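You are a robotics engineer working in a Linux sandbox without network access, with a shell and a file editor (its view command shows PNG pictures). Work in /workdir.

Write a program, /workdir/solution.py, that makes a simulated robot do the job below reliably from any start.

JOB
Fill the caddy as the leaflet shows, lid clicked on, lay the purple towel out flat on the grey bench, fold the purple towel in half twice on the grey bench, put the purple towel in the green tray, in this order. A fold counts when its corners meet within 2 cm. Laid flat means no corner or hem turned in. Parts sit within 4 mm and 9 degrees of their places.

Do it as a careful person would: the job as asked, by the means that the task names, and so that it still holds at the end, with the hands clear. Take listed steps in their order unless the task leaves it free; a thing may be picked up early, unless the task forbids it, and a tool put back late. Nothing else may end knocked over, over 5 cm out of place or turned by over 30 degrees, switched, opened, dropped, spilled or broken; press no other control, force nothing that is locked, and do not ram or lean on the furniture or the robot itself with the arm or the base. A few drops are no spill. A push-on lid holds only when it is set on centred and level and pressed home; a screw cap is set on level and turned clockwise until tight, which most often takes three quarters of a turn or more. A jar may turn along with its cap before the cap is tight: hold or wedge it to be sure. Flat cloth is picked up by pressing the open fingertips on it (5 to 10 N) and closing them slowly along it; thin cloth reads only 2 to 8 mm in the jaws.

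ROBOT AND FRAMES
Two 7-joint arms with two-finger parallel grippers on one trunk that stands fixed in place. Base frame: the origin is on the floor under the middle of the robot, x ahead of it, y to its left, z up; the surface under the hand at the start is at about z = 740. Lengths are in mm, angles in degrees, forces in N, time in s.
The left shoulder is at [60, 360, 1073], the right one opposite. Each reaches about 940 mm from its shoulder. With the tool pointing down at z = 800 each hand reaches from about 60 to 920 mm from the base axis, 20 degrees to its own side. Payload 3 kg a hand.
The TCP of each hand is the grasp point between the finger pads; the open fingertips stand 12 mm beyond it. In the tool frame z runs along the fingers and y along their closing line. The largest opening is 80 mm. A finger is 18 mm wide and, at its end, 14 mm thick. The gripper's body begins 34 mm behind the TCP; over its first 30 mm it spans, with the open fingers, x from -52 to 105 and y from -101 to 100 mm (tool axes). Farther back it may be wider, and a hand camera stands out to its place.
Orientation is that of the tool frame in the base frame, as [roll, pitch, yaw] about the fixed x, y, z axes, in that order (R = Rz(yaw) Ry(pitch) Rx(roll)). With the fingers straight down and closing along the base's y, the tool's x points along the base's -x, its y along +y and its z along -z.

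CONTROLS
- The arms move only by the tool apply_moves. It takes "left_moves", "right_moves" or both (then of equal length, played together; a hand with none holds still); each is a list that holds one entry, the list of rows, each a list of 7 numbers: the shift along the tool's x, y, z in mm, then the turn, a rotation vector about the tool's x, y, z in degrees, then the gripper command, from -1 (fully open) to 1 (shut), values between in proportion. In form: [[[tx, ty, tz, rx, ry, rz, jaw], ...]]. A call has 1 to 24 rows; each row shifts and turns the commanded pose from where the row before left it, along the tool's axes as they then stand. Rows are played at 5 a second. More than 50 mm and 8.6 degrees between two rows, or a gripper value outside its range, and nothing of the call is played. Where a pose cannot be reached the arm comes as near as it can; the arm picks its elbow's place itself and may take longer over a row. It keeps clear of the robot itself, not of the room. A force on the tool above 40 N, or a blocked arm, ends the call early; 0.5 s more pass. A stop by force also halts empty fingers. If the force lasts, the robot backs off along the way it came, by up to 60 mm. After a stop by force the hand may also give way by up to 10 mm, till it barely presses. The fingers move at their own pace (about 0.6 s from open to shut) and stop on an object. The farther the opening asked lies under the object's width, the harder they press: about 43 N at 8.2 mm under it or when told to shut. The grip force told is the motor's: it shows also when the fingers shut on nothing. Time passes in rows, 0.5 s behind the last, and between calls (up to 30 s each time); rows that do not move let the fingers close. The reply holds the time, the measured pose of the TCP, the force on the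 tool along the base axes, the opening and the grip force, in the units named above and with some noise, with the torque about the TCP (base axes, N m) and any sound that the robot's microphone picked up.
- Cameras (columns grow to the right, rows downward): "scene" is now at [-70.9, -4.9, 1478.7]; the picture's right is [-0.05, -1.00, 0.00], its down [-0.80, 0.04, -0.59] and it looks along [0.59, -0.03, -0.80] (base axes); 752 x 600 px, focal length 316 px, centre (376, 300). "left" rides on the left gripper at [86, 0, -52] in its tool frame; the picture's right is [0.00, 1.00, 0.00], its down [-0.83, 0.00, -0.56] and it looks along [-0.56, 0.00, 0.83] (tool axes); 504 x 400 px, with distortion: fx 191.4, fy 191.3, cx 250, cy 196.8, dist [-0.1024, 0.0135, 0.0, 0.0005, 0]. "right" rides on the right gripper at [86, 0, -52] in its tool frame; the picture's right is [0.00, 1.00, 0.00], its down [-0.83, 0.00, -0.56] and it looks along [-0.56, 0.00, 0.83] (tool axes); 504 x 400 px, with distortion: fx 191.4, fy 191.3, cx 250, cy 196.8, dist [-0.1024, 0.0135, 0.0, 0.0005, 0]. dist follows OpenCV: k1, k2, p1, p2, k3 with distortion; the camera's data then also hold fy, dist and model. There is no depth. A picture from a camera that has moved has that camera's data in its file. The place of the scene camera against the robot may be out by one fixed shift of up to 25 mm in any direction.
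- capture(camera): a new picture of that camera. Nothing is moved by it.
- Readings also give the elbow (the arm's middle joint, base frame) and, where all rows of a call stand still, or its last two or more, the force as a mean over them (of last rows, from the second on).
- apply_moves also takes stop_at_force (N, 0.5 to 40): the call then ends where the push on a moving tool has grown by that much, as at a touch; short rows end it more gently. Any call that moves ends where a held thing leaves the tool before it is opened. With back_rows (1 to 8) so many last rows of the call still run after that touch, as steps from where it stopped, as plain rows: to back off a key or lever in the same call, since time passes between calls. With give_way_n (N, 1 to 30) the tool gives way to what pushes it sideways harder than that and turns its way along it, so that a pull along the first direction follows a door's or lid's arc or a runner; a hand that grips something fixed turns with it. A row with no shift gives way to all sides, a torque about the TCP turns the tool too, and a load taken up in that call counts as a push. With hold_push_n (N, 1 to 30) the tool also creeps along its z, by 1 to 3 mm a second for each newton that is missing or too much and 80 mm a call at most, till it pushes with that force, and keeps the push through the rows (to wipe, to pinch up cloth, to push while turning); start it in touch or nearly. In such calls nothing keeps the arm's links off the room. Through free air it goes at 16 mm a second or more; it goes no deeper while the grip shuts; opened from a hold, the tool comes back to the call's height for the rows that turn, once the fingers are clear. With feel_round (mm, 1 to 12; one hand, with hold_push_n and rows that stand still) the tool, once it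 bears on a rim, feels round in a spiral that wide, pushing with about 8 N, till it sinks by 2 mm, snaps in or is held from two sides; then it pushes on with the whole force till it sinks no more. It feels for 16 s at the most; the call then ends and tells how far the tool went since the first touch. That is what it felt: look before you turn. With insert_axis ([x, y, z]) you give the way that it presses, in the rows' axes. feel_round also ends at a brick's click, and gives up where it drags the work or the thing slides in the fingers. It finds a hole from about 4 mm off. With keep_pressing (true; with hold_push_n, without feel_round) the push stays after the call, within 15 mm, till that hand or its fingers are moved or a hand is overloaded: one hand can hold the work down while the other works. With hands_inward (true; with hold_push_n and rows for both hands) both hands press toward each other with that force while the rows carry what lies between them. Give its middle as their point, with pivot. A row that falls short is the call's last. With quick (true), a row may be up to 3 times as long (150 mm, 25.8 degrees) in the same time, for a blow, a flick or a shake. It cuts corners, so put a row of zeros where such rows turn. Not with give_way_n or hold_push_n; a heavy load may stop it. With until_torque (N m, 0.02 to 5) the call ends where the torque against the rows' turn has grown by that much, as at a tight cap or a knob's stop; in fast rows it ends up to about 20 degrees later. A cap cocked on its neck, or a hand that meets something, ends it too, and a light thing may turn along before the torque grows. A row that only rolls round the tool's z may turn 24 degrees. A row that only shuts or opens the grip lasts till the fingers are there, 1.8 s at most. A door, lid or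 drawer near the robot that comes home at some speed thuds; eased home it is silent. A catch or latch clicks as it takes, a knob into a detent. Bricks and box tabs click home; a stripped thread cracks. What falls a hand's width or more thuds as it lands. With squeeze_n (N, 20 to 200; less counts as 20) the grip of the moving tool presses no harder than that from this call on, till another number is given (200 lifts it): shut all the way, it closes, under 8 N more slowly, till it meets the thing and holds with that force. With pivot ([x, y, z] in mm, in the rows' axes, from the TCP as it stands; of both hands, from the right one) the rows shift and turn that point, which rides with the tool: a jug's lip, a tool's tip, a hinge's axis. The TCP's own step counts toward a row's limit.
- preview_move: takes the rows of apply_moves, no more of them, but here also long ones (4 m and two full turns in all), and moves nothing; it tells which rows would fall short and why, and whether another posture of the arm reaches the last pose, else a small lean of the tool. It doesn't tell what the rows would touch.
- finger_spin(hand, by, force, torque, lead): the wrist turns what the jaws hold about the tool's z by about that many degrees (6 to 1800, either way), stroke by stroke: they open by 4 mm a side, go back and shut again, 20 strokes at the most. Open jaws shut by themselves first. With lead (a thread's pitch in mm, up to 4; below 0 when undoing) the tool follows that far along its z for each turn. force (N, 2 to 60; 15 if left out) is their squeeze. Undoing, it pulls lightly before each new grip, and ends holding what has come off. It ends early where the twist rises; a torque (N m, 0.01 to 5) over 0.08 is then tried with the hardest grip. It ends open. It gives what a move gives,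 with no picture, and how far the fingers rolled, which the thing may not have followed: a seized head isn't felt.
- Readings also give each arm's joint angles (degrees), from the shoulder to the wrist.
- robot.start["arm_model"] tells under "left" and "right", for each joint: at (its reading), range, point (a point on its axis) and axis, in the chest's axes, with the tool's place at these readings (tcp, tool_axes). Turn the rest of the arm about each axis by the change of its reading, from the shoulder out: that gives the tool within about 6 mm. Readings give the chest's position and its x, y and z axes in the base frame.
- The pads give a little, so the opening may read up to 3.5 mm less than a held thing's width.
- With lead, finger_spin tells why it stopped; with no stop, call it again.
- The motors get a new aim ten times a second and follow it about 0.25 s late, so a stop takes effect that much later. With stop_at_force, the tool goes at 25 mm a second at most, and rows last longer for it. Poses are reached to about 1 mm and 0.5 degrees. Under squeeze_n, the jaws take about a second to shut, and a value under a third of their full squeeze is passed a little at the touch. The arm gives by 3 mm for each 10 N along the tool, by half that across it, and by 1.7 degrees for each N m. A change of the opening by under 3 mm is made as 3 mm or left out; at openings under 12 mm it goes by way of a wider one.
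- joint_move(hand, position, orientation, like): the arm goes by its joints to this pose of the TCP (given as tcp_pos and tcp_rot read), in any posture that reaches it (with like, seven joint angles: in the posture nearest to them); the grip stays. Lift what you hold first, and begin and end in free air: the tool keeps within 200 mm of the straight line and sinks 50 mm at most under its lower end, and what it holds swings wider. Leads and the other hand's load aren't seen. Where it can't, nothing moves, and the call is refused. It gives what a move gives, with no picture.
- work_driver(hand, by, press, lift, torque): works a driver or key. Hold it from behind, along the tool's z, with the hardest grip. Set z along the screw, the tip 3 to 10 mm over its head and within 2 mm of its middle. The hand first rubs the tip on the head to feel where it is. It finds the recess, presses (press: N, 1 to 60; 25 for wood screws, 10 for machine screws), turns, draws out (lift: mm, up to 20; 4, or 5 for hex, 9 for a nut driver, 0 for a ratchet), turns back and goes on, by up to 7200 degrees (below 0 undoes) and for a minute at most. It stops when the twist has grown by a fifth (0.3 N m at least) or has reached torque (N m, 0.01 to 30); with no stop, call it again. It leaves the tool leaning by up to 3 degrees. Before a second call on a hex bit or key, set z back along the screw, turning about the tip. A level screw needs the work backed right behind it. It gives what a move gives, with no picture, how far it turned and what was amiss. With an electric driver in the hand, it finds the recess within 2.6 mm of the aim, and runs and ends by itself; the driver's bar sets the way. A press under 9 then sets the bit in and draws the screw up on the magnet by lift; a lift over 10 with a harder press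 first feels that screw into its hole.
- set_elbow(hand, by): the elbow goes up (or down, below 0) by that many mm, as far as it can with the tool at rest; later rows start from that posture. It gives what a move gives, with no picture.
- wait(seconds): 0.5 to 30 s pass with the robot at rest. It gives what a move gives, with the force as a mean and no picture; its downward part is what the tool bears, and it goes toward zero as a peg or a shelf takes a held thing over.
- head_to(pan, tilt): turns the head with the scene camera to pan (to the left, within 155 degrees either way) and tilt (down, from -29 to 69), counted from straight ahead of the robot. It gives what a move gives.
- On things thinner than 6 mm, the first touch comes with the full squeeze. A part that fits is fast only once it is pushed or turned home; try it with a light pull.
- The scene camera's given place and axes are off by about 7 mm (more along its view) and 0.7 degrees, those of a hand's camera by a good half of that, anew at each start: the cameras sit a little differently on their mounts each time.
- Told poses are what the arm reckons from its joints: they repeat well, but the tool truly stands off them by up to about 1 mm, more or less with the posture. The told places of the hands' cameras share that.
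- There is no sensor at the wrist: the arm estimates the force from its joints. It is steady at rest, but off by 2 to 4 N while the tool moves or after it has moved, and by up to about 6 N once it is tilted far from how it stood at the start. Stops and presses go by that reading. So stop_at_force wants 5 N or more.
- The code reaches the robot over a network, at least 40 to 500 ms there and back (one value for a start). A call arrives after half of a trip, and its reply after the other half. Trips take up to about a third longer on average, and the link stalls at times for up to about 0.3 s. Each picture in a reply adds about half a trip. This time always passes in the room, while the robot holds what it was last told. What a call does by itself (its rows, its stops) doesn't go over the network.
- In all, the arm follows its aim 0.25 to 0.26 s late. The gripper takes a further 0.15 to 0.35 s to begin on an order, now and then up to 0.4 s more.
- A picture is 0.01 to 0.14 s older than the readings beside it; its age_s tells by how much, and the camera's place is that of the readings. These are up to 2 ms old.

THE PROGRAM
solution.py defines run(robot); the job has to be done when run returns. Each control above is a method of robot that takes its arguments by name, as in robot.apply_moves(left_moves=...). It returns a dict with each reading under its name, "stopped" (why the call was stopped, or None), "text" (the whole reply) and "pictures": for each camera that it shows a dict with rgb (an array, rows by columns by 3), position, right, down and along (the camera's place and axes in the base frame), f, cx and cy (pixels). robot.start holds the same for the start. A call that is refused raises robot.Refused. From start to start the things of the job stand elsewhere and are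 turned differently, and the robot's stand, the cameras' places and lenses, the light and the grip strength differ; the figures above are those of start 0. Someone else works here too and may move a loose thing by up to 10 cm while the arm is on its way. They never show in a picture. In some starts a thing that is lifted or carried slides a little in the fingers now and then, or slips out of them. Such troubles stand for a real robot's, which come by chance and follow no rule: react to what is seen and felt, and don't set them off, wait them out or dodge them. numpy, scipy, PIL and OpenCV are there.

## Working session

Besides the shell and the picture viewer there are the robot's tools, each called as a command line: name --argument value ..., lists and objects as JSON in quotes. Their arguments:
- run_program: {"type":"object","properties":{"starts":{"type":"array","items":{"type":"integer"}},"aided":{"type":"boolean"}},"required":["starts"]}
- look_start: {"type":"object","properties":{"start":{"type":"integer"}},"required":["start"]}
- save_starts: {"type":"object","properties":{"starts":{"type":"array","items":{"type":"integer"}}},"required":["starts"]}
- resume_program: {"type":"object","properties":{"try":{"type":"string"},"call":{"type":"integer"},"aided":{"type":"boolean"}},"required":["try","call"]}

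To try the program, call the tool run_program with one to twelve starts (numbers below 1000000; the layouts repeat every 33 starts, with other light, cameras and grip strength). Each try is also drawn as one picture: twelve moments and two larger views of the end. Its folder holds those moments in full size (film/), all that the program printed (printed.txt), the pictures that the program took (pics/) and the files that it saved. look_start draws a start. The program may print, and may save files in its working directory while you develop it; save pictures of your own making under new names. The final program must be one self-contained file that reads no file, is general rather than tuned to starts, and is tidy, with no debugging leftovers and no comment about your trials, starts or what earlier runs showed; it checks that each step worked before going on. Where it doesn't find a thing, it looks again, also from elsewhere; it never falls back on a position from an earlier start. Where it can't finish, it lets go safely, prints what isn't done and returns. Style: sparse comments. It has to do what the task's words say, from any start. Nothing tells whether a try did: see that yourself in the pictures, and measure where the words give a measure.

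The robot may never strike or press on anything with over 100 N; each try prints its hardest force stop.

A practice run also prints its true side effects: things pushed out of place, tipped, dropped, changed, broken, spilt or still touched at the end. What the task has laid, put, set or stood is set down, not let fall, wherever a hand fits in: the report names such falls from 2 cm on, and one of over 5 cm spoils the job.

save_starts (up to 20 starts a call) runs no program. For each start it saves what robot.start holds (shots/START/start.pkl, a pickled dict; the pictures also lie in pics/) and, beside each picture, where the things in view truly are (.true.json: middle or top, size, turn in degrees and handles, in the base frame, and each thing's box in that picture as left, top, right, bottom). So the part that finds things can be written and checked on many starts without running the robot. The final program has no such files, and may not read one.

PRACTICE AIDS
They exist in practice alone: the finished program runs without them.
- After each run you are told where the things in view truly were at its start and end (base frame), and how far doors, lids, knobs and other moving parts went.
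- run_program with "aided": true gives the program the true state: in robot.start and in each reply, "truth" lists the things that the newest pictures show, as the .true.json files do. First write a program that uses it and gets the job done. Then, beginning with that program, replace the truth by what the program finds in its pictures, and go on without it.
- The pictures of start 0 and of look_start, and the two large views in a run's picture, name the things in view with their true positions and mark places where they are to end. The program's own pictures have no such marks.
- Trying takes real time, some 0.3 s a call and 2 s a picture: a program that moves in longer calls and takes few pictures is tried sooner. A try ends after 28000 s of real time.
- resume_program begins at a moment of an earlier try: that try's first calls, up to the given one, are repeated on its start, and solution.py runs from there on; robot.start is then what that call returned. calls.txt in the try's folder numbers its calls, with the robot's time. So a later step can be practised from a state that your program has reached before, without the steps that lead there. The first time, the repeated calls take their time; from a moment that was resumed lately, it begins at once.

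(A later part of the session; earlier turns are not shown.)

```bash
cd /workdir; for d in runs/090*; do echo == $d; grep -E ">> " $d/out.txt | cut -c1-230; done
```

```text
== runs/090_start331
>> SEE #21 [236,248] y26 b52 a0.47 0.48 42.0
>> SEE #39 [339,279] y1 b6 a1.00 | FLAT [[308,146,4],[310,-131,5],[-27,-135,3],[-29,137,3]] near 294 1.0 8.0
>> VAR (-9.5, 4, 'neg')
>> SEE #57 [171,285] y3 b12 a0.50 sq2.8 true2.7 | STRIP right [7,-3] left [16,-4] z[8,9] w[167,167] ledges[6,14] side[0,0] 0.53 22.0
>> SEE #72 [274,277] y2 b59 a0.72 | FLAT [[97,138,3],[105,-133,5],[231,-34,8],[238,60,8]] near 294 0.72 45.0
>> SEE #89 [339,278] y-4 b6 a1.00 | FLAT [[-22,140,3],[-43,-130,5],[293,-159,4],[312,119,6]] near 294 1.0 8.0
>> VAR (0, 8, 'drag')
>> CLEAR fold_across left -1
>> CLEAR fold_across right -1
>> FAIL fold_across Slip() [5.3, 4.4]
>> SEE #106 [175,284] y-0 b7 a0.52 sq-0.0 true-0.2 | STRIP right [26,3] left [20,6] z[3,3] w[171,170] ledges[0,0] side[0,0] 0.53 20.0
>> SEE #124 [255,272] y0 b41 a0.69 | FLAT [[288,121,9],[225,-69,8],[118,-143,3],[112,129,3]] near 294 0.71 34.0
>> SEE #141 [339,279] y-1 b6 a1.00 | FLAT [[312,135,5],[308,-144,3],[-29,-134,3],[-26,138,3]] near 294 1.0 8.0
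>> VAR (0, 8, 'drag')
>> CLEAR fold_across left -1
>> CLEAR fold_across right -1
>> FAIL fold_across Slip() [4.6, 4.4]
>> SEE #157 [175,285] y-1 b6 a0.52 sq-0.7 true0.2 | STRIP right [-11,-3] left [-7,-5] z[5,6] w[172,172] ledges[0,0] side[0,0] 0.53 16.0
>> SEE #172 [261,275] y-4 b78 a0.67 | FLAT [[133,152,3],[107,-118,3],[261,-91,8],[217,39,8]] near 294 0.66 40.0
>> SEE #189 [340,279] y1 b7 a1.00 | FLAT [[-29,135,3],[-28,-138,3],[308,-137,3],[307,143,5]] near 294 1.0 7.0
>> VAR (0, 8, 'drag')
>> CLEAR fold_across left -1
>> CLEAR fold_across right -1
>> FAIL fold_across Slip() [4.4, 4.4]
>> SEE #205 [174,286] y-0 b7 a0.52 sq-0.4 true-0.6 | STRIP right [14,3] left [9,4] z[3,3] w[172,172] ledges[0,0] side[0,0] 0.51 17.0
>> SEE #215 [176,155] y2 b19 a0.27 | PACK B[14,3] C[8,11] D[8,-9] z[5,3,24,16] spread 20 0.27 36.0
>> SEE #229 [172,148] y-11 b16 a0.25 | PACK B[12,-1] C[11,8] D[9,-11] z[11,7,28,20] spread 20 0.27 43.0
== runs/090_start332
>> SEE #21 [237,248] y26 b52 a0.47 0.48 42.0
>> SEE #39 [340,279] y-1 b8 a1.00 | FLAT [[315,138,4],[311,-138,6],[-24,-136,3],[-20,135,3]] near 292 1.0 7.0
>> VAR (-9.5, 4, 'deep')
>> CLEAR fold_across left -1
>> SEE #58 [170,290] y4 b12 a0.50 sq3.7 true3.3 | STRIP right [7,-10] left [14,-10] z[8,9] w[166,165] ledges[6,12] side[6,8] 0.52 24.0
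>> FAIL open_fold Slip() [30.3, 4.4]
>> SEE #78 [274,273] y2 b43 a0.73 | FLAT [[99,140,3],[109,-136,4],[299,-98,9],[244,88,8]] near 292 0.75 37.0
>> SEE #95 [339,279] y0 b5 a1.00 | FLAT [[-28,135,3],[-29,-139,3],[307,-137,7],[307,140,7]] near 292 1.0 9.0
>> VAR (-2, 12, 'base')
>> SEE #112 [172,287] y0 b9 a0.52 sq-0.2 true-0.6 | STRIP right [17,8] left [13,8] z[3,3] w[170,169] ledges[0,0] side[4,4] 0.53 18.0
>> SEE #127 [255,273] y1 b60 a0.66 | FLAT [[241,71,8],[209,-20,8],[117,-140,3],[109,130,3]] near 292 0.66 46.0
>> SEE #144 [340,280] y-1 b6 a1.00 | FLAT [[314,134,6],[308,-144,3],[-28,-138,3],[-24,134,3]] near 292 1.0 7.0
>> VAR (0, 8, 'base')
>> SEE #160 [176,287] y-0 b8 a0.53 sq-0.4 true0.4 | STRIP right [-7,-7] left [-5,-6] z[7,8] w[173,171] ledges[0,0] side[4,4] 0.53 17.0
>> SEE #172 [172,154] y1 b11 a0.27 | PACK B[-8,-7] C[-7,-12] D[-3,4] z[3,8,17,23] spread 16 0.28 32.0
>> SEE #187 [174,151] y-22 b11 a0.27 | PACK B[-6,-6] C[-7,-12] D[-3,3] z[7,12,21,29] spread 16 0.27 46.0
== runs/090_start340
>> SEE #21 [236,249] y26 b52 a0.47 0.48 42.0
>> SEE #39 [339,278] y2 b8 a0.99 | FLAT [[302,145,7],[314,-131,3],[-21,-141,3],[-30,127,3]] near 291 1.0 7.0
>> VAR (0, 8, 'drag')
>> CLEAR fold_across left -1
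>> CLEAR fold_across right -1
>> FAIL fold_across Slip() [4.2, 4.4]
>> SEE #56 [174,287] y1 b9 a0.52 sq0.7 true-0.2 | STRIP right [-5,-8] left [-9,-8] z[7,6] w[172,172] ledges[0,0] side[4,4] 0.52 17.0
>> SEE #73 [264,274] y-2 b64 a0.69 | FLAT [[122,150,3],[106,-122,8],[281,-117,9],[211,38,8]] near 291 0.71 37.0
>> SEE #90 [339,279] y0 b8 a1.00 | FLAT [[-20,129,3],[-21,-139,3],[316,-142,4],[315,137,5]] near 291 0.98 9.0
>> VAR (0, 8, 'drag')
>> CLEAR fold_across left -1
>> CLEAR fold_across right -1
>> FAIL fold_across Slip() [4.4, 4.4]
>> SEE #107 [174,284] y0 b8 a0.52 sq0.1 true-0.2 | STRIP right [5,5] left [7,7] z[3,3] w[171,172] ledges[0,0] side[0,0] 0.51 16.0
>> SEE #124 [254,273] y1 b43 a0.68 | FLAT [[262,74,8],[231,-71,8],[128,-142,3],[120,127,3]] near 291 0.69 52.0
>> SEE #141 [341,280] y1 b6 a1.00 | FLAT [[307,139,7],[311,-139,4],[-26,-137,3],[-29,136,3]] near 291 1.0 7.0
>> VAR (0, 8, 'drag')
>> CLEAR fold_across left -1
>> CLEAR fold_across right -1
>> FAIL fold_across Slip() [4.2, 4.4]
>> SEE #158 [175,283] y0 b5 a0.52 sq0.1 true-0.2 | STRIP right [-7,-3] left [-8,-4] z[7,8] w[172,171] ledges[0,0] side[0,0] 0.51 17.0
>> SEE #175 [253,274] y-2 b48 a0.68 | FLAT [[125,150,3],[108,-122,3],[257,-91,8],[219,58,8]] near 291 0.69 35.0
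>> SEE #192 [337,280] y-3 b9 a0.99 | FLAT [[-26,140,3],[-42,-129,3],[294,-155,4],[308,124,3]] near 291 1.0 9.0
>> VAR (0, 8, 'drag')
>> CLEAR fold_across left -1
>> CLEAR fold_across right -1
>> FAIL fold_across Slip() [4.4, 4.4]
>> SEE #209 [175,283] y0 b7 a0.52 sq0.8 true0.4 | STRIP right [5,3] left [6,2] z[3,3] w[172,171] ledges[0,0] side[0,0] 0.51 16.0
>> SEE #219 [176,157] y3 b16 a0.27 | PACK B[5,3] C[7,6] D[7,-13] z[9,3,24,18] spread 19 0.27 32.0
>> SEE #233 [166,145] y-6 b15 a0.24 | PACK B[5,4] C[10,5] D[8,-13] z[13,7,29,21] spread 18 0.26 44.0
== runs/090_start343
>> SEE #21 [237,248] y26 b52 a0.47 0.48 42.0
>> SEE #39 [339,279] y1 b5 a1.00 | FLAT [[307,145,4],[314,-132,5],[-23,-138,3],[-29,136,3]] near 294 1.0 8.0
>> VAR (0, 8, 'base')
>> SEE #56 [174,285] y0 b8 a0.52 sq0.2 true0.0 | STRIP right [-14,-7] left [-15,-6] z[3,3] w[170,169] ledges[0,0] side[0,0] 0.53 19.0
>> SEE #71 [265,274] y-1 b63 a0.70 | FLAT [[112,147,3],[100,-125,3],[270,-118,9],[206,36,8]] near 294 0.7 44.0
>> SEE #88 [338,279] y0 b4 a1.00 | FLAT [[-30,139,3],[-31,-134,3],[307,-138,3],[306,141,7]] near 294 1.0 7.0
>> VAR (-9.5, 4, 'deep')
>> CLEAR fold_across left -1
>> SEE #107 [156,293] y-1 b10 a0.47 sq-0.6 true-1.9 | STRIP right [22,-10] left [11,-9] z[3,3] w[154,151] ledges[0,0] side[0,0] 0.46 25.0
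>> SEE #121 [254,278] y1 b82 a0.65 | FLAT [[253,84,8],[235,14,8],[142,-145,3],[134,128,3]] near 294 0.64 40.0
>> SEE #139 [321,284] y-0 b8 a0.94 | FLAT [[301,136,3],[296,-143,3],[3,-135,3],[-15,135,3]] near 294 0.95 21.0
>> SEE #155 [207,286] y-0 b8 a0.61 | FLAT [[158,136,3],[156,-140,3],[282,-138,9],[256,131,9]] near 294 0.62 24.0
>> SEE #172 [312,282] y1 b7 a0.92 | FLAT [[-3,139,3],[11,-134,4],[293,-135,5],[289,143,4]] near 294 0.91 20.0
>> SEE #188 [203,290] y-1 b15 a0.59 0.59 27.0
>> SEE #205 [310,282] y1 b6 a0.91 | FLAT [[289,144,5],[291,-135,6],[9,-138,3],[8,135,3]] near 294 0.91 19.0
>> MOVED
>> FAIL spread pinch Slip() [40.2, 40.1]
>> FAIL spread Slip() [40.2, 40.1]
>> SEE #216 [310,282] y1 b6 a0.92 | FLAT [[289,144,5],[291,-135,6],[9,-138,3],[8,135,3]] near 294 0.91 19.0
>> CRASH return View(self.rig.call("capture", camera=self.name)["pictures"][self.name], self, self.pose, self.gap) | File "solution.py", line 1950, in _capped | if self.state['t'] > CAP: raise Cap('time cap') | <run_path>.Cap: tim
== runs/090_start347
>> SEE #21 [236,249] y27 b53 a0.47 0.48 42.0
>> SEE #39 [339,279] y-2 b6 a0.99 | FLAT [[317,136,4],[304,-142,5],[-31,-129,3],[-20,143,3]] near 290 1.0 7.0
>> VAR (-2, 12, 'base')
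>> SEE #56 [173,289] y0 b12 a0.52 sq-0.1 true-1.0 | STRIP right [-12,-12] left [-17,-12] z[3,4] w[170,168] ledges[0,0] side[7,7] 0.52 20.0
>> SEE #74 [260,273] y-3 b45 a0.70 | FLAT [[115,150,3],[98,-121,3],[276,-120,9],[220,77,8]] near 290 0.71 37.0
>> SEE #91 [337,278] y-1 b10 a0.99 | FLAT [[-28,130,3],[-36,-139,3],[300,-149,5],[307,130,5]] near 290 1.0 7.0
>> VAR (0, 8, 'base')
>> SEE #107 [174,283] y-0 b7 a0.52 sq-0.5 true-0.8 | STRIP right [6,4] left [3,4] z[3,3] w[171,171] ledges[0,0] side[0,0] 0.52 13.0
>> FAIL see_towel Trouble('the right hand cannot get to a place to look from') [30.4, 35.6]
>> CRASH File "solution.py", line 1513, in observe | view = self.room.look_from(hand, [eye_at(eye, down(yaw, 20)) for yaw in (0, -25 * hand.chain.side)]) | File "solution.py", line 754, in look_from | raise Trouble(f"the {hand.nam
== runs/090_start349
>> SEE #21 [237,248] y26 b52 a0.48 0.48 42.0
>> SEE #39 [338,279] y1 b8 a0.99 | FLAT [[305,140,4],[309,-138,5],[-26,-143,3],[-31,126,3]] near 290 1.0 7.0
>> VAR (-9.5, 4, 'neg')
>> SEE #56 [168,288] y-0 b9 a0.50 sq0.1 true0.0 | STRIP right [8,-11] left [7,-10] z[6,9] w[164,164] ledges[0,0] side[6,6] 0.52 20.0
>> SEE #69 [274,276] y-3 b100 a0.68 | FLAT [[107,140,3],[95,-131,4],[251,-92,8],[232,1,9]] near 290 0.68 42.0
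>> SEE #86 [340,279] y2 b6 a1.00 | FLAT [[-30,129,3],[-17,-142,3],[319,-130,4],[305,148,5]] near 290 1.0 8.0
>> VAR (-9.5, 4, 'deep')
>> CLEAR fold_across left -1
>> SEE #103 [154,290] y0 b12 a0.46 sq-0.2 true-0.8 | STRIP right [55,-7] left [41,-8] z[3,3] w[152,149] ledges[0,0] side[0,0] 0.46 18.0
>> SEE #128 [139,257] y4 b50 a0.27 | PACK B[-19,-1] C[-21,202] D[13,237] z[14,3,3,3] spread 240 0.28 56.0
>> FAIL shake_out pinch Slip() [0.0, 35.1]
>> FAIL shake_out Slip() [0.0, 35.1]
>> SEE #143 [149,265] y9 b50 a0.31 | PACK B[-20,2] C[-21,209] D[15,246] z[13,3,3,3] spread 246 0.3 51.0
>> FAIL shake_out pinch Slip() [0.0, 45.1]
>> FAIL shake_out Slip() [0.0, 45.1]
>> SEE #156 [147,271] y14 b49 a0.32 | PACK B[-19,5] C[-20,223] D[16,255] z[13,3,3,3] spread 256 0.31 50.0
>> SEE #173 [195,271] y11 b37 a0.49 sq12.3 true6.5 | STRIP right [141,178] left [-18,-30] z[3,4] w[172,153] ledges[0,0] side[0,0] 0.49 37.0
>> SEE #184 [341,190] y40 b72 a0.52 0.51 29.0
>> SEE #197 [321,196] y17 b100 a0.46 0.47 39.0
>> SEE #208 [353,196] y41 b81 a0.55 0.55 42.0
>> SEE #219 [347,140] y29 b56 a0.39 0.39 42.0
>> CRASH File "solution.py", line 295, in swing | reply = self.rig.call("joint_move", hand=self.name, position=pose.p.tolist(), orientation=rotation.tolist(), like=q.tolist()) | File "solution.py", line 1950, in _capped | if self.
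== runs/090_start350
>> SEE #21 [237,248] y26 b52 a0.48 0.48 42.0
>> SEE #39 [339,280] y1 b7 a1.00 | FLAT [[306,142,4],[306,-136,5],[-29,-140,3],[-31,131,3]] near 295 1.0 7.0
>> VAR (0, 8, 'base')
>> SEE #56 [174,290] y1 b9 a0.52 sq0.4 true0.0 | STRIP right [-15,-9] left [-16,-8] z[3,3] w[169,169] ledges[0,0] side[4,0] 0.51 19.0
>> SEE #71 [270,276] y-0 b98 a0.65 | FLAT [[105,138,3],[105,-131,4],[235,-25,8],[223,-20,10]] near 295 0.64 41.0
>> SEE #88 [339,280] y2 b5 a1.00 | FLAT [[-28,134,3],[-25,-140,3],[314,-135,3],[308,144,4]] near 295 1.0 8.0
>> VAR (0, 8, 'drag')
>> CLEAR fold_across left -1
>> CLEAR fold_across right -1
>> FAIL fold_across Slip() [4.2, 4.3]
>> SEE #105 [175,287] y-0 b6 a0.53 sq-0.6 true-1.0 | STRIP right [9,4] left [6,4] z[3,3] w[172,172] ledges[0,0] side[0,0] 0.53 17.0
>> SEE #120 [272,276] y-2 b81 a0.68 | FLAT [[234,44,8],[236,15,9],[106,-132,4],[115,137,3]] near 295 0.66 37.0
>> SEE #137 [339,280] y1 b6 a1.00 | FLAT [[306,142,3],[308,-137,3],[-29,-142,3],[-33,130,3]] near 295 1.0 6.0
>> VAR (0, 8, 'drag')
>> CLEAR fold_across left -1
>> CLEAR fold_across right -1
>> FAIL fold_across Slip() [4.6, 4.5]
>> SEE #154 [176,290] y1 b10 a0.53 sq0.5 true-0.2 | STRIP right [-8,-8] left [-11,-9] z[7,5] w[172,172] ledges[0,0] side[4,4] 0.51 18.0
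>> SEE #169 [274,276] y2 b105 a0.64 | FLAT [[98,131,3],[106,-140,3],[238,-7,8],[220,13,8]] near 295 0.63 41.0
>> SEE #186 [338,281] y-0 b7 a1.00 | FLAT [[-30,132,3],[-31,-140,3],[305,-143,3],[307,136,5]] near 295 1.0 6.0
>> VAR (0, 8, 'drag')
>> CLEAR fold_across left -1
>> CLEAR fold_across right -1
>> FAIL fold_across Slip() [4.3, 4.3]
>> SEE #203 [174,287] y1 b8 a0.52 sq0.5 true0.4 | STRIP right [8,7] left [12,2] z[3,3] w[172,169] ledges[0,0] side[0,0] 0.52 18.0
>> SEE #213 [174,155] y3 b18 a0.27 | PACK B[8,6] C[10,13] D[5,-6] z[8,3,23,15] spread 19 0.28 34.0
>> WALL #214 10
>> WALL #215 11
>> SEE #228 [176,154] y31 b17 a0.27 | PACK B[9,4] C[7,14] D[3,-8] z[13,7,29,19] spread 22 0.28 38.0
== runs/090_start352
>> SEE #21 [237,249] y26 b51 a0.48 0.48 42.0
>> SEE #39 [340,279] y0 b8 a1.00 | FLAT [[317,144,4],[321,-134,5],[-15,-130,3],[-17,141,3]] near 291 1.0 9.0
>> VAR (-2, 12, 'base')
>> SEE #57 [175,287] y1 b8 a0.52 sq0.4 true-1.0 | STRIP right [-7,-9] left [-13,-7] z[7,6] w[171,170] ledges[0,0] side[4,4] 0.52 18.0
>> FAIL open_fold Slip() [30.1, 6.5]
>> SEE #89 [131,252] y13 b42 a0.25 | PACK B[4,-9] C[15,168] D[-2,172] z[24,22,31,3] spread 181 0.26 63.0
>> FAIL open_fold Slip() [45.0, 4.7]
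>> FAIL see_towel Trouble('the right hand cannot get to a place to look from') [45.0, 44.6]
>> CRASH File "solution.py", line 1513, in observe | view = self.room.look_from(hand, [eye_at(eye, down(yaw, 20)) for yaw in (0, -25 * hand.chain.side)]) | File "solution.py", line 754, in look_from | raise Trouble(f"the {hand.nam
```

```bash
cd /workdir; cat dev/ft.py; python3 dev/ft.py 090 | cut -c1-250 | head -90
```

```text
import sys,glob,re,numpy as np
for p in sys.argv[1].split(','):
  for d in sorted(glob.glob('/workdir/runs/%s*'%p)):
    L=open(d+'/out.txt').read().split('\n'); out=[]; on=False
    for i,l in enumerate(L):
        if l.startswith('>> SEE') and 'FLAT' in l: near=float(re.search(r'near (\d+)',l).group(1)); flat=l[7:]
        if re.match(r'#\d+ fold_across (pinch )?apply',l) and ('hold_push' in l or on):
            if 'hold_push' in l: out.append(d[14:]+' '+flat)
            on=True; P=[np.array(eval(x)) for x in re.findall(r'\| \w p(\[.*?\])',l)]
            m=next((k for k in L[i+1:i+4] if 'live' in k),None); s=''
            if m:
                c=np.array(eval(m.split()[1]))[[1,2,3,0]]; s=' '.join('%s(%d,%d,%d)'%(n,q[0]-near,q[1],q[2]-740) for n,q in zip('ABCD',c))+' top %d'%(float(m.split()[2])-740)
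            out.append('   '+' '.join('(%.0f,%.0f)'%(q[0]-near,q[2]-740) for q in P)+'  '+s)
        if l.startswith('>> SEE') and on: on=False; out.append('   '+l[7:170])
    if out: print('\n'.join(out))
090_start331 #39 [339,279] y1 b6 a1.00 | FLAT [[308,146,4],[310,-131,5],[-27,-135,3],[-29,137,3]] near 294 1.0 8.0
   (131,16) (134,16)  A(290,-90,5) B(1,-100,3) C(-7,179,3) D(288,188,4) top 19
   (130,46) (134,47)  A(282,-90,5) B(3,-99,3) C(0,179,3) D(282,188,4) top 46
   (24,189) (24,190)  A(21,-95,24) B(6,-101,42) C(-8,175,43) D(0,178,18) top 189
   (197,25) (197,26)  A(63,-96,3) B(70,-99,8) C(75,179,9) D(59,182,3) top 28
   (197,24) (197,25)  A(63,-96,3) B(70,-99,8) C(74,178,9) D(58,181,3) top 27
   (197,25) (197,26)  A(66,-97,3) B(72,-100,8) C(72,177,9) D(55,180,3) top 28
   (222,149) (222,149)  A(68,-98,3) B(75,-101,8) C(71,177,9) D(55,180,3) top 22
   #57 [171,285] y3 b12 a0.50 sq2.8 true2.7 | STRIP right [7,-3] left [16,-4] z[8,9] w[167,167] ledges[6,14] side[0,0] 0.53 22.0
090_start331 #89 [339,278] y-4 b6 a1.00 | FLAT [[-22,140,3],[-43,-130,5],[293,-159,4],[312,119,6]] near 294 1.0 8.0
   (144,17) (129,16)  A(-24,-96,5) B(274,-115,4) C(293,164,6) D(-4,181,3) top 18
   (143,48) (129,46)  A(-17,-97,5) B(271,-113,4) C(288,165,6) D(2,179,3) top 50
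   (25,191) (25,189)  A(1,-97,24) B(14,-94,23) C(10,182,25) D(-8,177,29) top 193
   (210,24) (208,23)  A(53,-100,3) B(79,-97,3) C(75,183,3) D(54,177,3) top 27
   #106 [175,284] y-0 b7 a0.52 sq-0.0 true-0.2 | STRIP right [26,3] left [20,6] z[3,3] w[171,170] ledges[0,0] side[0,0] 0.53 20.0
090_start331 #141 [339,279] y-1 b6 a1.00 | FLAT [[312,135,5],[308,-144,3],[-29,-134,3],[-26,138,3]] near 294 1.0 8.0
   (146,16) (141,16)  A(289,-101,3) B(-9,-99,3) C(-6,179,3) D(292,178,5) top 19
   (145,47) (141,47)  A(284,-100,3) B(-3,-98,3) C(2,179,3) D(289,178,5) top 49
   (24,190) (24,190)  A(10,-93,24) B(-10,-99,30) C(-16,176,31) D(7,180,25) top 193
   (211,24) (211,24)  A(64,-94,3) B(54,-97,5) C(55,178,6) D(62,182,3) top 26
   #157 [175,285] y-1 b6 a0.52 sq-0.7 true0.2 | STRIP right [-11,-3] left [-7,-5] z[5,6] w[172,172] ledges[0,0] side[0,0] 0.53 16.0
090_start331 #189 [340,279] y1 b7 a1.00 | FLAT [[-29,135,3],[-28,-138,3],[308,-137,3],[307,143,5]] near 294 1.0 7.0
   (140,16) (142,16)  A(-9,-100,3) B(288,-94,3) C(287,185,4) D(-11,178,3) top 18
   (139,47) (141,47)  A(-1,-101,3) B(285,-93,3) C(283,186,4) D(-4,177,3) top 49
   (24,189) (24,190)  A(-8,-100,28) B(8,-95,26) C(-1,180,25) D(-6,174,28) top 192
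   (212,24) (210,23)  A(51,-97,5) B(65,-94,3) C(63,183,3) D(54,179,5) top 27
   #205 [174,286] y-0 b7 a0.52 sq-0.4 true-0.6 | STRIP right [14,3] left [9,4] z[3,3] w[172,172] ledges[0,0] side[0,0] 0.51 17.0
090_start332 #39 [340,279] y-1 b8 a1.00 | FLAT [[315,138,4],[311,-138,6],[-24,-136,3],[-20,135,3]] near 292 1.0 7.0
   (139,16) (135,16)  A(290,-94,6) B(-1,-97,3) C(1,181,3) D(293,184,4) top 18
   (138,48) (135,47)  A(282,-93,6) B(2,-100,3) C(1,176,3) D(287,184,4) top 46
   (25,190) (25,189)  A(27,-87,21) B(2,-101,43) C(0,175,48) D(5,185,24) top 190
   (203,26) (203,25)  A(72,-89,4) B(79,-99,8) C(84,175,9) D(69,185,3) top 28
   (203,26) (202,25)  A(71,-90,4) B(79,-99,8) C(80,174,9) D(64,183,3) top 28
   (203,26) (202,25)  A(70,-90,4) B(78,-99,8) C(79,174,9) D(64,183,3) top 28
   (229,150) (227,148)  A(79,-95,4) B(87,-104,8) C(78,173,9) D(63,182,3) top 24
   #58 [170,290] y4 b12 a0.50 sq3.7 true3.3 | STRIP right [7,-10] left [14,-10] z[8,9] w[166,165] ledges[6,12] side[6,8] 0.52 24.0
090_start332 #95 [339,279] y0 b5 a1.00 | FLAT [[-28,135,3],[-29,-139,3],[307,-137,7],[307,140,7]] near 292 1.0 9.0
   (139,16) (139,16)  A(-8,-100,3) B(288,-91,7) C(287,186,6) D(-10,178,3) top 18
   (138,48) (139,48)  A(-5,-100,3) B(281,-90,7) C(279,187,7) D(-4,178,3) top 50
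   (24,190) (25,190)  A(10,-98,24) B(21,-89,24) C(17,184,25) D(11,178,29) top 192
   (205,26) (206,26)  A(48,-98,3) B(65,-90,3) C(64,187,3) D(50,180,3) top 29
   (205,26) (205,26)  A(47,-98,3) B(64,-90,3) C(63,188,3) D(50,180,3) top 18
   (230,150) (230,150)  A(47,-98,3) B(64,-90,3) C(63,188,3) D(50,180,3) top 18
   #112 [172,287] y0 b9 a0.52 sq-0.2 true-0.6 | STRIP right [17,8] left [13,8] z[3,3] w[170,169] ledges[0,0] side[4,4] 0.53 18.0
090_start332 #144 [340,280] y-1 b6 a1.00 | FLAT [[314,134,6],[308,-144,3],[-28,-138,3],[-24,134,3]] near 292 1.0 7.0
   (146,16) (140,16)  A(289,-100,3) B(-9,-98,3) C(-3,180,3) D(296,179,6) top 19
   (145,48) (139,47)  A(282,-99,3) B(-4,-98,3) C(3,180,3) D(288,180,6) top 50
   (24,189) (25,190)  A(10,-92,25) B(0,-100,31) C(-3,178,30) D(17,184,24) top 192
   (205,26) (205,26)  A(56,-92,3) B(48,-98,7) C(49,180,8) D(54,186,3) top 29
   (205,26) (205,25)  A(56,-91,3) B(49,-98,7) C(49,180,8) D(54,186,3) top 19
   (230,150) (230,150)  A(56,-91,3) B(49,-98,7) C(49,180,8) D(54,186,3) top 17
   #160 [176,287] y-0 b8 a0.53 sq-0.4 true0.4 | STRIP right [-7,-7] left [-5,-6] z[7,8] w[173,171] ledges[0,0] side[4,4] 0.53 17.0
090_start340 #39 [339,278] y2 b8 a0.99 | FLAT [[302,145,7],[314,-131,3],[-21,-141,3],[-30,127,3]] near 291 1.0 7.0
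   (139,16) (148,16)  A(295,-97,3) B(-2,-111,3) C(-11,165,3) D(283,180,7) top 19
   (139,47) (147,47)  A(289,-97,3) B(4,-111,3) C(-4,165,3) D(278,179,7) top 49
   (25,188) (24,190)  A(2,-101,26) B(-5,-110,30) C(-1,165,29) D(8,170,28) top 191
   (207,24) (206,23)  A(60,-101,3) B(55,-110,7) C(51,166,6) D(61,173,3) top 25
   #56 [174,287] y1 b9 a0.52 sq0.7 true-0.2 | STRIP right [-5,-8] left [-9,-8] z[7,6] w[172,172] ledges[0,0] side[4,4] 0.52 17.0
090_start340 #90 [339,279] y0 b8 a1.00 | FLAT [[-20,129,3],[-21,-139,3],[316,-142,4],[315,137,5]] near 291 0.98 9.0
   (148,16) (149,16)  A(0,-111,3) B(296,-107,4) C(294,172,4) D(-1,165,3) top 18
   (148,47) (148,47)  A(6,-111,3) B(291,-106,4) C(291,171,4) D(6,165,3) top 49
   (25,189) (24,190)  A(1,-107,25) B(12,-103,23) C(16,171,25) D(-6,163,31) top 193
   (212,24) (209,23)  A(55,-108,8) B(60,-103,3) C(63,173,3) D(56,166,7) top 27
   #107 [174,284] y0 b8 a0.52 sq0.1 true-0.2 | STRIP right [5,5] left [7,7] z[3,3] w[171,172] ledges[0,0] side[0,0] 0.51 16.0
090_start340 #141 [341,280] y1 b6 a1.00 | FLAT [[307,139,7],[311,-139,4],[-26,-137,3],[-29,136,3]] near 291 1.0 7.0
   (141,16) (144,16)  A(292,-104,4) B(-6,-110,3) C(-10,169,3) D(288,174,8) top 19
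   (140,47) (144,47)  A(285,-104,4) B(0,-109,3) C(-3,168,3) D(281,174,8) top 50
   (24,189) (25,190)  A(15,-100,22) B(-9,-106,29) C(-12,171,30) D(17,173,25) top 192
   (210,23) (208,23)  A(58,-102,3) B(51,-105,7) C(52,171,8) D(61,175,3) top 25
   #158 [175,283] y0 b5 a0.52 sq0.1 true-0.2 | STRIP right [-7,-3] left [-8,-4] z[7,8] w[172,171] ledges[0,0] side[0,0] 0.51 17.0
090_start340 #192 [337,280] y-3 b9 a0.99 | FLAT [[-26,140,3],[-42,-129,3],[294,-155,4],[308,124,3]] near 291 1.0 9.0
   (140,16) (130,16)  A(-21,-105,3) B(275,-119,4) C(289,160,3) D(-9,172,3) top 18
   (139,48) (130,48)  A(-15,-105,3) B(271,-118,4) C(283,160,3) D(-2,171,3) top 50
   (24,190) (25,191)  A(-2,-105,27) B(11,-103,24) C(6,170,25) D(0,168,28) top 193
   (208,23) (208,23)  A(55,-106,9) B(60,-104,3) C(58,171,3) D(52,169,6) top 26
   #209 [175,283] y0 b7 a0.52 sq0.8 true0.4 | STRIP right [5,3] left [6,2] z[3,3] w[172,171] ledges[0,0] side[0,0] 0.51 16.0
090_start343 #39 [339,279] y1 b5 a1.00 | FLAT [[307,145,4],[314,-132,5],[-23,-138,3],[-29,136,3]] near 294 1.0 8.0
   (140,16) (145,16)  A(295,-98,5) B(0,-111,3) C(-10,168,3) D(289,180,4) top 19
   (139,47) (143,47)  A(286,-98,5) B(2,-109,3) C(-4,169,3) D(280,180,4) top 50
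   (24,190) (24,191)  A(11,-101,25) B(-7,-110,30) C(-1,167,28) D(5,171,26) top 193
   (204,26) (204,27)  A(63,-103,3) B(48,-110,3) C(47,169,3) D(63,175,3) top 29
   (204,26) (204,27)  A(62,-103,3) B(48,-110,3) C(47,169,3) D(62,175,3) top 20
   (229,150) (229,150)  A(62,-103,3) B(48,-110,3) C(47,169,3) D(62,175,3) top 19
   #56 [174,285] y0 b8 a0.52 sq0.2 true0.0 | STRIP right [-14,-7] left [-15,-6] z[3,3] w[170,169] ledges[0,0] side[0,0] 0.53 19.0
090_start343 #88 [338,279] y0 b4 a1.00 | FLAT [[-30,139,3],[-31,-134,3],[307,-138,3],[306,141,7]] near 294 1.0 7.0
   (126,16) (128,16)  A(-7,-105,3) B(280,-108,4) C(289,171,7) D(-10,173,3) top 17
   (125,48) (127,48)  A(1,-104,3) B(274,-112,4) C(288,166,7) D(0,173,3) top 47
   (24,190) (24,191)  A(-2,-103,43) B(12,-117,25) C(17,160,7) D(0,170,43) top 190
   (203,26) (203,27)  A(76,-101,13) B(99,-111,3) C(89,166,3) D(83,175,19) top 30
   (203,26) (202,27)  A(71,-101,13) B(93,-111,3) C(89,165,3) D(78,175,24) top 28
```

```bash
cd /workdir; tail -30 runs/090_start347/out.txt | cut -c1-260; echo; tail -25 runs/090_start352/out.txt | cut -c1-260; cat src/40_room.py
```

```text
GAPS open_fold pinch [8.5]
#123 open_fold apply  t=272.4  | r p[409.0, 33.7, 761.3] f[0, 0, 0] gap 42.3 gf 0 q[91, 40, -38, 126, 51, 30, 104] e-106 real 800
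     live [[348,169,749],[336,-100,749],[339,-97,743],[349,176,743]] 759.0
#124 open_fold pinch apply  t=273.4  | r p[409.0, 33.7, 761.2] f[0, 0, 0] gap 42.3 gf 0 q[91, 40, -38, 126, 51, 30, 104] e-106 real 805
     live [[348,169,749],[336,-100,749],[339,-97,743],[349,176,743]] 759.0
#125 open_fold pinch apply  t=274.6  | r p[408.4, 33.1, 775.9] f[0, 1, -1] gap 42.6 gf 0 q[92, 38, -40, 127, 49, 31, 105] e-113 real 810
     live [[348,170,749],[336,-100,749],[339,-97,743],[349,177,743]] 757.0
#126 open_fold pinch joint  t=275.9  | r p[409.7, 33.7, 840.9] f[1, 1, -1] gap 42.6 gf 0 q[103, 32, -52, 129, 43, 38, 109] e-140 real 812
     live [[348,170,749],[336,-100,749],[339,-97,743],[349,177,743]] 757.0
#127 open_fold pinch apply  t=277.4  | r p[410.3, 33.7, 761.6] f[-1, 0, 1] gap 42.6 gf 0 q[93, 41, -40, 126, 53, 32, 102] e-101 real 815
     live [[348,170,749],[336,-100,749],[339,-97,743],[349,177,743]] 757.0
#128 open_fold pinch apply {'hold_push_n': 5.5} t=282.0  | r p[410.4, 33.4, 759.8] f[1, 2, 6] gap 9.0 gf 29 q[93, 41, -39, 126, 54, 31, 102] e-101 real 834
     live [[349,164,749],[336,-92,749],[339,-89,743],[350,171,743]] 766.0
#129 open_fold pinch apply  t=283.1  | r p[409.3, 32.5, 786.3] f[1, 2, -3] gap 8.7 gf 29 q[95, 38, -43, 128, 50, 33, 104] e-113 real 840
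     live [[352,156,749],[337,-87,749],[340,-85,743],[352,163,743]] 792.0
GAPS open_fold pinch [8.7]
#130 open_fold apply  t=287.2  | r p[634.3, 33.0, 784.4] f[-2, 0, 0] gap 8.5 gf 28 q[61, 61, -39, 78, 44, 65, 101] e-115 real 860
     live [[532,92,749],[545,-64,752],[549,-41,743],[524,90,743]] 802.0
#131 open_fold apply  t=290.4  | r p[659.1, 33.8, 864.0] f[0, 1, -1] gap 35.6 gf 0 q[59, 57, -41, 72, 40, 74, 104] e-132 real 871
     live [[525,102,749],[547,-69,746],[543,-59,743],[517,101,743]] 799.0
#132 see_towel apply  t=292.3  | r p[658.9, 32.9, 1053.6] f[-1, 0, -2] gap 35.6 gf 0 q[57, 47, -45, 60, 34, 93, 109] e-163 real 874
     live [[525,102,749],[547,-69,746],[543,-59,743],[517,101,743]] 799.0
#133 see_towel joint  t=294.1  | r p[606.5, 21.5, 1044.2] f[1, 0, -1] gap 35.6 gf 0 q[52, 35, -29, 75, 26, 90, 70] e-195 real 877
     live [[525,102,749],[547,-69,746],[543,-59,743],[517,101,743]] 799.0
#134 see_towel joint  t=295.9  | r p[520.3, 36.3, 1054.3] f[1, 1, -2] gap 35.6 gf 0 q[44, 21, -9, 90, 15, 85, 32] e-236 real 879
     live [[525,102,749],[547,-69,746],[543,-59,743],[517,101,743]] 799.0
#135 see_towel apply  t=297.0  | r p[520.1, 36.8, 1001.1] f[0, -1, -2] gap 35.6 gf 0 q[44, 24, -8, 95, 15, 79, 31] e-229 real 881
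     live [[525,102,749],[547,-69,746],[543,-59,743],[517,101,743]] 799.0
>> FAIL see_towel Trouble('the right hand cannot get to a place to look from') [30.4, 35.6]
>> CRASH File "solution.py", line 1513, in observe | view = self.room.look_from(hand, [eye_at(eye, down(yaw, 20)) for yaw in (0, -25 * hand.chain.side)]) | File "solution.py", line 754, in look_from | raise Trouble(f"the {hand.name} hand cannot get to a place 

     live [[462,-17,747],[515,-181,764],[522,-189,762],[483,-7,770]] 800.0
GAPS open_fold pinch [4.7]
#99 open_fold apply  t=188.9 STOP | r p[746.6, -39.6, 796.5] f[1, 0, 1] gap 4.7 gf 23 q[25, 66, 0, 52, 2, 69, 100] e-225 real 589
   ! stopped in row 17 (right hand): the force on the tool passed its limit at 40 N (the readings are from after the stop)
     live [[623,-48,787],[633,-86,765],[653,-87,767],[632,-16,797]] 810.0
>> FAIL open_fold Slip() [45.0, 4.7]
#100 recover apply  t=189.7  | l p[429.5, 430.0, 1080.1] f[1, -1, 0] gap 45.0 gf 0 q[-2, -31, -8, 148, -5, 64, -6] e369 real 592
     live [[623,-48,787],[633,-86,765],[653,-87,766],[632,-15,797]] 810.0
#101 recover apply  t=191.2  | l p[429.0, 431.1, 1040.2] f[0, -1, 0] gap 45.0 gf 0 q[-2, -29, -9, 152, -5, 57, -7] e369 real 596
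     live [[623,-48,787],[633,-86,765],[653,-87,766],[632,-15,797]] 810.0
#102 recover apply  t=192.2 STOP | r p[746.5, -38.5, 792.8] f[0, 0, 2] gap 4.7 gf 23 q[25, 66, 0, 52, 2, 69, 100] e-224 real 599
   ! stopped in row 2 (right hand): the force on the tool passed its limit at 40 N (the readings are from after the stop)
     live [[623,-45,788],[633,-87,765],[654,-88,766],[633,-13,797]] 806.0
#103 recover apply  t=194.5  | r p[746.8, -39.3, 863.5] f[1, 1, 2] gap 44.6 gf 0 q[25, 60, -1, 54, 3, 74, 100] e-228 real 604
     live [[633,-27,791],[634,-87,764],[655,-89,765],[646,16,785]] 791.0
#104 see_towel apply  t=196.5  | r p[746.5, -39.9, 969.8] f[0, -1, 1] gap 44.6 gf 0 q[25, 54, -1, 48, 3, 85, 101] e-232 real 608
     live [[633,-27,791],[634,-87,764],[655,-89,765],[646,16,785]] 791.0
#105 see_towel joint  t=198.6  | r p[662.2, -159.9, 1065.0] f[0, 0, 0] gap 44.6 gf 0 q[16, 18, 3, 95, 0, 71, 57] e-308 real 611
     live [[633,-27,791],[634,-87,764],[655,-89,765],[646,16,785]] 791.0
#106 see_towel joint  t=200.7  | r p[479.7, -270.1, 1052.7] f[1, 1, 2] gap 44.6 gf 0 q[12, -19, 0, 142, 0, 57, 12] e-365 real 614
     live [[633,-27,791],[634,-87,764],[655,-89,765],[646,16,785]] 791.0
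#107 see_towel apply  t=203.3  | r p[488.6, -65.9, 922.3] f[0, 0, 2] gap 44.6 gf 0 q[21, 16, 10, 119, 8, 62, 27] e-287 real 618
     live [[633,-27,791],[634,-87,764],[655,-89,765],[646,16,785]] 791.0
>> FAIL see_towel Trouble('the right hand cannot get to a place to look from') [45.0, 44.6]
>> CRASH File "solution.py", line 1513, in observe | view = self.room.look_from(hand, [eye_at(eye, down(yaw, 20)) for yaw in (0, -25 * hand.chain.side)]) | File "solution.py", line 754, in look_from | raise Trouble(f"the {hand.name} hand cannot get to a place 


# ---------------------------------------------------------------- keeping clear

GRIPPER_BODY = np.vstack([lattice((-24, 24), (-102, 102), (-34, -34)), lattice((-31, 31), (-102, 102), (-62, -62)),
                          lattice((-54, -26), (-20, 20), (-44, -44)), lattice((70, 110), (-20, 20), (-43, -43)),
                          lattice((30, 112), (-20, 20), (-68, -68)), lattice((-54, -54), (-20, 20), (-90, -50)), ring(52, -100), ring(60, -150), ring(55, -240)])
TAME, CRAMPED = 40.0, 200.0


@functools.lru_cache(64)
def gripper_points(opening):
    finger = np.vstack([lattice((-w, w), (0, thick), (z, z), step=5) for z, w, thick in ((TIP, 9, 14), (-8, 11, 17), (-28, 13, 26))])
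    finger[:, 1] += opening / 2
    return np.vstack([finger, finger * [1, -1, 1], GRIPPER_BODY])


def body_of(hand):
    return np.vstack([gripper_points(hand.opening), hand.load])


class Prism:
    """The space under some points."""

    def __init__(self, points):
        self.hull = points[hull_order(points), :2]
        self.top = float(points[:, 2].max())
        self.centre = self.hull.mean(0)
        self.radius = float(np.linalg.norm(self.hull - self.centre, axis=1).max())
        sides = [unit(across(a - b)) for a, b in zip(self.hull, np.roll(self.hull, -1, 0))]
        self.normals = np.array(sides + [toward(angle) for angle in range(0, 360, 45)])
        self.offsets = (self.hull @ self.normals.T).max(0)

    def aside(self, points):
        return (self.normals @ points[:, :2].T - self.offsets[:, None]).max(0)

    def near(self, points, within):
        return points[(np.abs(points[:, 0] - self.centre[0]) < self.radius + within) & (np.abs(points[:, 1] - self.centre[1]) < self.radius + within)]

    def distance(self, points, most=30.0):
        points = self.near(points[points[:, 2] < self.top + most], most)
        return float(np.maximum(self.aside(points), points[:, 2] - self.top).min(initial=most))


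class Room:
    """What is known to stand about, and ways for the hands that keep clear of it."""

    def __init__(self, rig):
        self.rig = rig
        right = rig.right
        self.wall = min(-540.0, right.pose(gripper_points(80))[:, 1].min() - 15, right.chain.outermost(right.joints) - 15)
        self.floors, self.seen = {}, {}
        self.things = {"robot": [Prism(ring(70, 1150) + vec(chain.shoulder[:2], 0)) for chain in rig.chains.values()]}

    def note(self, thing, pose):
        thing.pose = pose
        solids = [piece for piece in thing.pieces if piece.solid]
        self.seen[thing.name] = [(piece, pose) for piece in solids]
        self.things[thing.name] = [Prism(pose(piece.points)) for piece in solids]

    def forget(self, name):
        self.things.pop(name, None)
        self.seen.pop(name, None)

    def screens(self, *but):
        return [screen for name, screens in self.seen.items() if name not in but for screen in screens]

    def level(self, places):
        """The height of what a thing at these places would lie on."""
        return np.max([np.full(len(places), BENCH)] + [(floor.aside(places) < 0) * floor.top for floor in self.floors.values()], axis=0)

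    def obstacles(self, but=()):
        return [prism for name, prisms in self.things.items() if name not in but for prism in prisms]

    def clearance(self, points, but=(), wall=True):
        if points[:, 2].min() < BENCH + 1 or any(floor.distance(points, 2) < 1 for floor in self.floors.values()):
            return -1.0
        return min([points[:, 1].min() - self.wall - 4 if wall else 30] + [prism.distance(points) for prism in self.obstacles(but)])

    def headroom(self, poses, hand, margin, but=()):
        """The lowest height at which the tool can pass over these poses; infinite if it would meet the wall."""
        body = body_of(hand)
        way = poses[:1] + [step for a, b in zip(poses, poses[1:]) for step in a.steps_to(b, a.count_to(b, 12, 6))]
        points = np.vstack([pose.at_height(0)(body) for pose in way])
        if points[:, 1].min() < min(self.wall + 5, poses[0](body)[:, 1].min() - 1 if poses[1:] else np.inf):
            return np.inf
        height = BENCH + margin - points[:, 2].min()
        for prism in self.obstacles(but) + list(self.floors.values()):
            near = prism.near(points, 10)
            height = max(height, prism.top + margin - near[prism.aside(near) < 10, 2].min(initial=np.inf))
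        return height

    def touches_wall(self, hand, postures):
        return min(map(hand.chain.outermost, postures)) < min(self.wall, hand.chain.outermost(hand.joints) - 2)

    def twist(self, hand, postures):
        """How contorted and cramped the arm gets in these postures; infinite if it cannot take them or would touch the wall."""
        chain = hand.chain
        if postures is None:
            return np.inf
        slack, space = min(map(chain.slack, postures)), min(map(chain.outermost, postures)) - self.wall
        if slack < min(0, chain.slack(hand.joints) - 0.3) or space < 0 and self.touches_wall(hand, postures):
            return np.inf
        return max(max(abs(q[2]), abs(q[4]) - 55) for q in postures) + CRAMPED * (slack < 1.5 or space < 12)

    def posture_for(self, hand, poses):
        """The least contorted posture from which these poses can be passed, and its twist."""
        best = None, np.inf
        for inward in (0, 60, 120, 220):
            q = hand.chain.posture(poses[0], inward)
            if q is not None and best[1] > abs(q[2]):
                best = min(best, (q, self.twist(hand, hand.chain.follow(q, poses[1:]))), key=lambda one: one[1])
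            if best[1] < TAME:
                break
        return best

    def way_out(self, hand, pose, margin, but):
        """From a pose to where the hand can rise freely; close to the shoulder, rising pushes the elbow back and out."""
        step, ways = hand.chain.roomy(pose).p - pose.p, []
        for angle in (0, -40, 40) if norm(step) > 5 else ():
            free = pose.shifted(yawed(angle) @ step)
            height = max(self.headroom([pose, free], hand, margin, but), pose.p[2])
            if height < np.inf:
                ways.append([pose, pose.at_height(height), free.at_height(height)])
        return min(ways, key=lambda way: way[-1].p[2], default=[pose])

    def ends(self, hand, goal, margin, but):
        """The choices of how to leave the hand's place and the goal."""
        out, back = (self.way_out(hand, pose, margin, but) for pose in (hand.aim, goal))
        return [([hand.aim], [goal])] + [(out, back)] * (len(out + back) > 2)

    def straight_way(self, hand, ends, then, limit, margin, but):
        for out, back in ends:
            start, end = out[-1], back[-1]
            for bends in ([], [Pose(start.p, end.R)], [Pose(end.p, start.R)]):
                height = self.headroom([start, *bends, end], hand, margin, but)
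                if height < np.inf:
                    way = out + [pose.at_height(max(height, pose.p[2])) for pose in (start, *bends, end)] + back[::-1]
                    if self.twist(hand, hand.chain.follow(hand.joints, way + then)) < limit:
                        return way
        return None

    def swinging_way(self, hand, ends, lifts, then, limit, margin, but):
        """A way by the joints: the poses that lead out to free air, those that lead on to the goal, and the posture for these."""
        chain = hand.chain
        for both in reversed(ends):
            height = max(self.headroom([both[0][-1]] * 2, hand, margin, but), self.headroom(both[1][-1:], hand, margin, but))
            if height < np.inf:
                out, back = (way + [way[-1].at_height(max(height + lift, way[-1].p[2]))] for way, lift in zip(both, lifts))
                rise, (q, twist) = chain.follow(hand.joints, out), self.posture_for(hand, back[::-1] + then)
                if rise is not None and twist < limit and not self.touches_wall(hand, rise):
                    sweep = np.linspace(rise[-1], q, 30)
                    clear = all(self.clearance(chain.forward(p)[0](body_of(hand)), but, False) > 0.7 * margin for p in sweep)
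                    if clear and self.twist(hand, sweep) < np.inf:
                        return out, back[::-1], q
        return None

    def travel(self, hand, goal, then=(), margin=25.0, but=(), mm=45.0, insist=True):
        """Goes up, over and down to a pose, in a posture from which the poses in then can be reached."""
        ends = self.ends(hand, goal, margin, but)
        for limit in (TAME, CRAMPED, 2 * CRAMPED):
            way = self.straight_way(hand, ends, list(then), TAME if limit < 2 * CRAMPED else limit, margin, but)
            if way:
                return hand.lead(way, mm)
            for lifts in ((0, 0), (45, 45), (100, 100), (160, 160), (160, 45), (45, 160)):
                way = self.swinging_way(hand, ends, lifts, list(then), limit, margin, but)
                if way:
                    out, back, q = way
                    if hand.lead(out, mm)["stopped"]:
                        return None
                    reply = hand.swing(back[0], q)
                    if reply:
                        return reply if reply["stopped"] else hand.lead(back, mm)
                    ends = self.ends(hand, goal, margin, but)
        if insist and self.posture_for(hand, [goal, *then])[0] is not None and self.withdraw(hand):
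            return self.travel(hand, goal, then, margin, but, mm, False)
        raise Trouble(f"the {hand.name} hand cannot reach {goal.p.round()}")

    def withdraw(self, hand):
        """Rises and takes an easy posture high over the bench."""
        chain = hand.chain
        rest = Pose(chain.shoulder + [420, -90 * chain.side, -20], down(0))
        q = chain.posture(rest, 0)
        for height, reach, inward in ((230, 0, 0), (230, 420, 0), (300, 420, 0), (300, 420, 100), (300, 420, 100)):
            way = self.way_out(hand, hand.aim, 12, ())
            way.append(way[-1].at_height(max(BENCH + height, way[-1].p[2])))
            way.append(chain.roomy(way[-1], reach).shifted([0, -inward * chain.side, 0]))
            if not self.touches_wall(hand, chain.follow(hand.joints, way) or [hand.joints]):
                hand.lead(way, 45)
                hand.aim = hand.pose
                if self.twist(hand, np.linspace(hand.joints, q, 30)) < np.inf and hand.swing(rest, q):
                    return True
        return False

    def park(self, hand):
        self.travel(hand, Pose([430, 45 + hand.chain.side * 385, 1040], down(0)))

    def look_from(self, hand, poses):
        """Takes a picture from the first of these poses that can be reached, or from higher up."""
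        for pose in poses:
            height = self.headroom([pose], hand, 15)
            if height < np.inf:
                try:
                    self.travel(hand, pose.at_height(max(height, pose.p[2])), margin=15)
                except Trouble:
                    continue
                return hand.look()
        raise Trouble(f"the {hand.name} hand cannot get to a place to look from")


def eye_at(point, R):
    """The tool's pose that brings its camera to this point."""
    return Pose(point - R @ [86, 0, -52], R)
```

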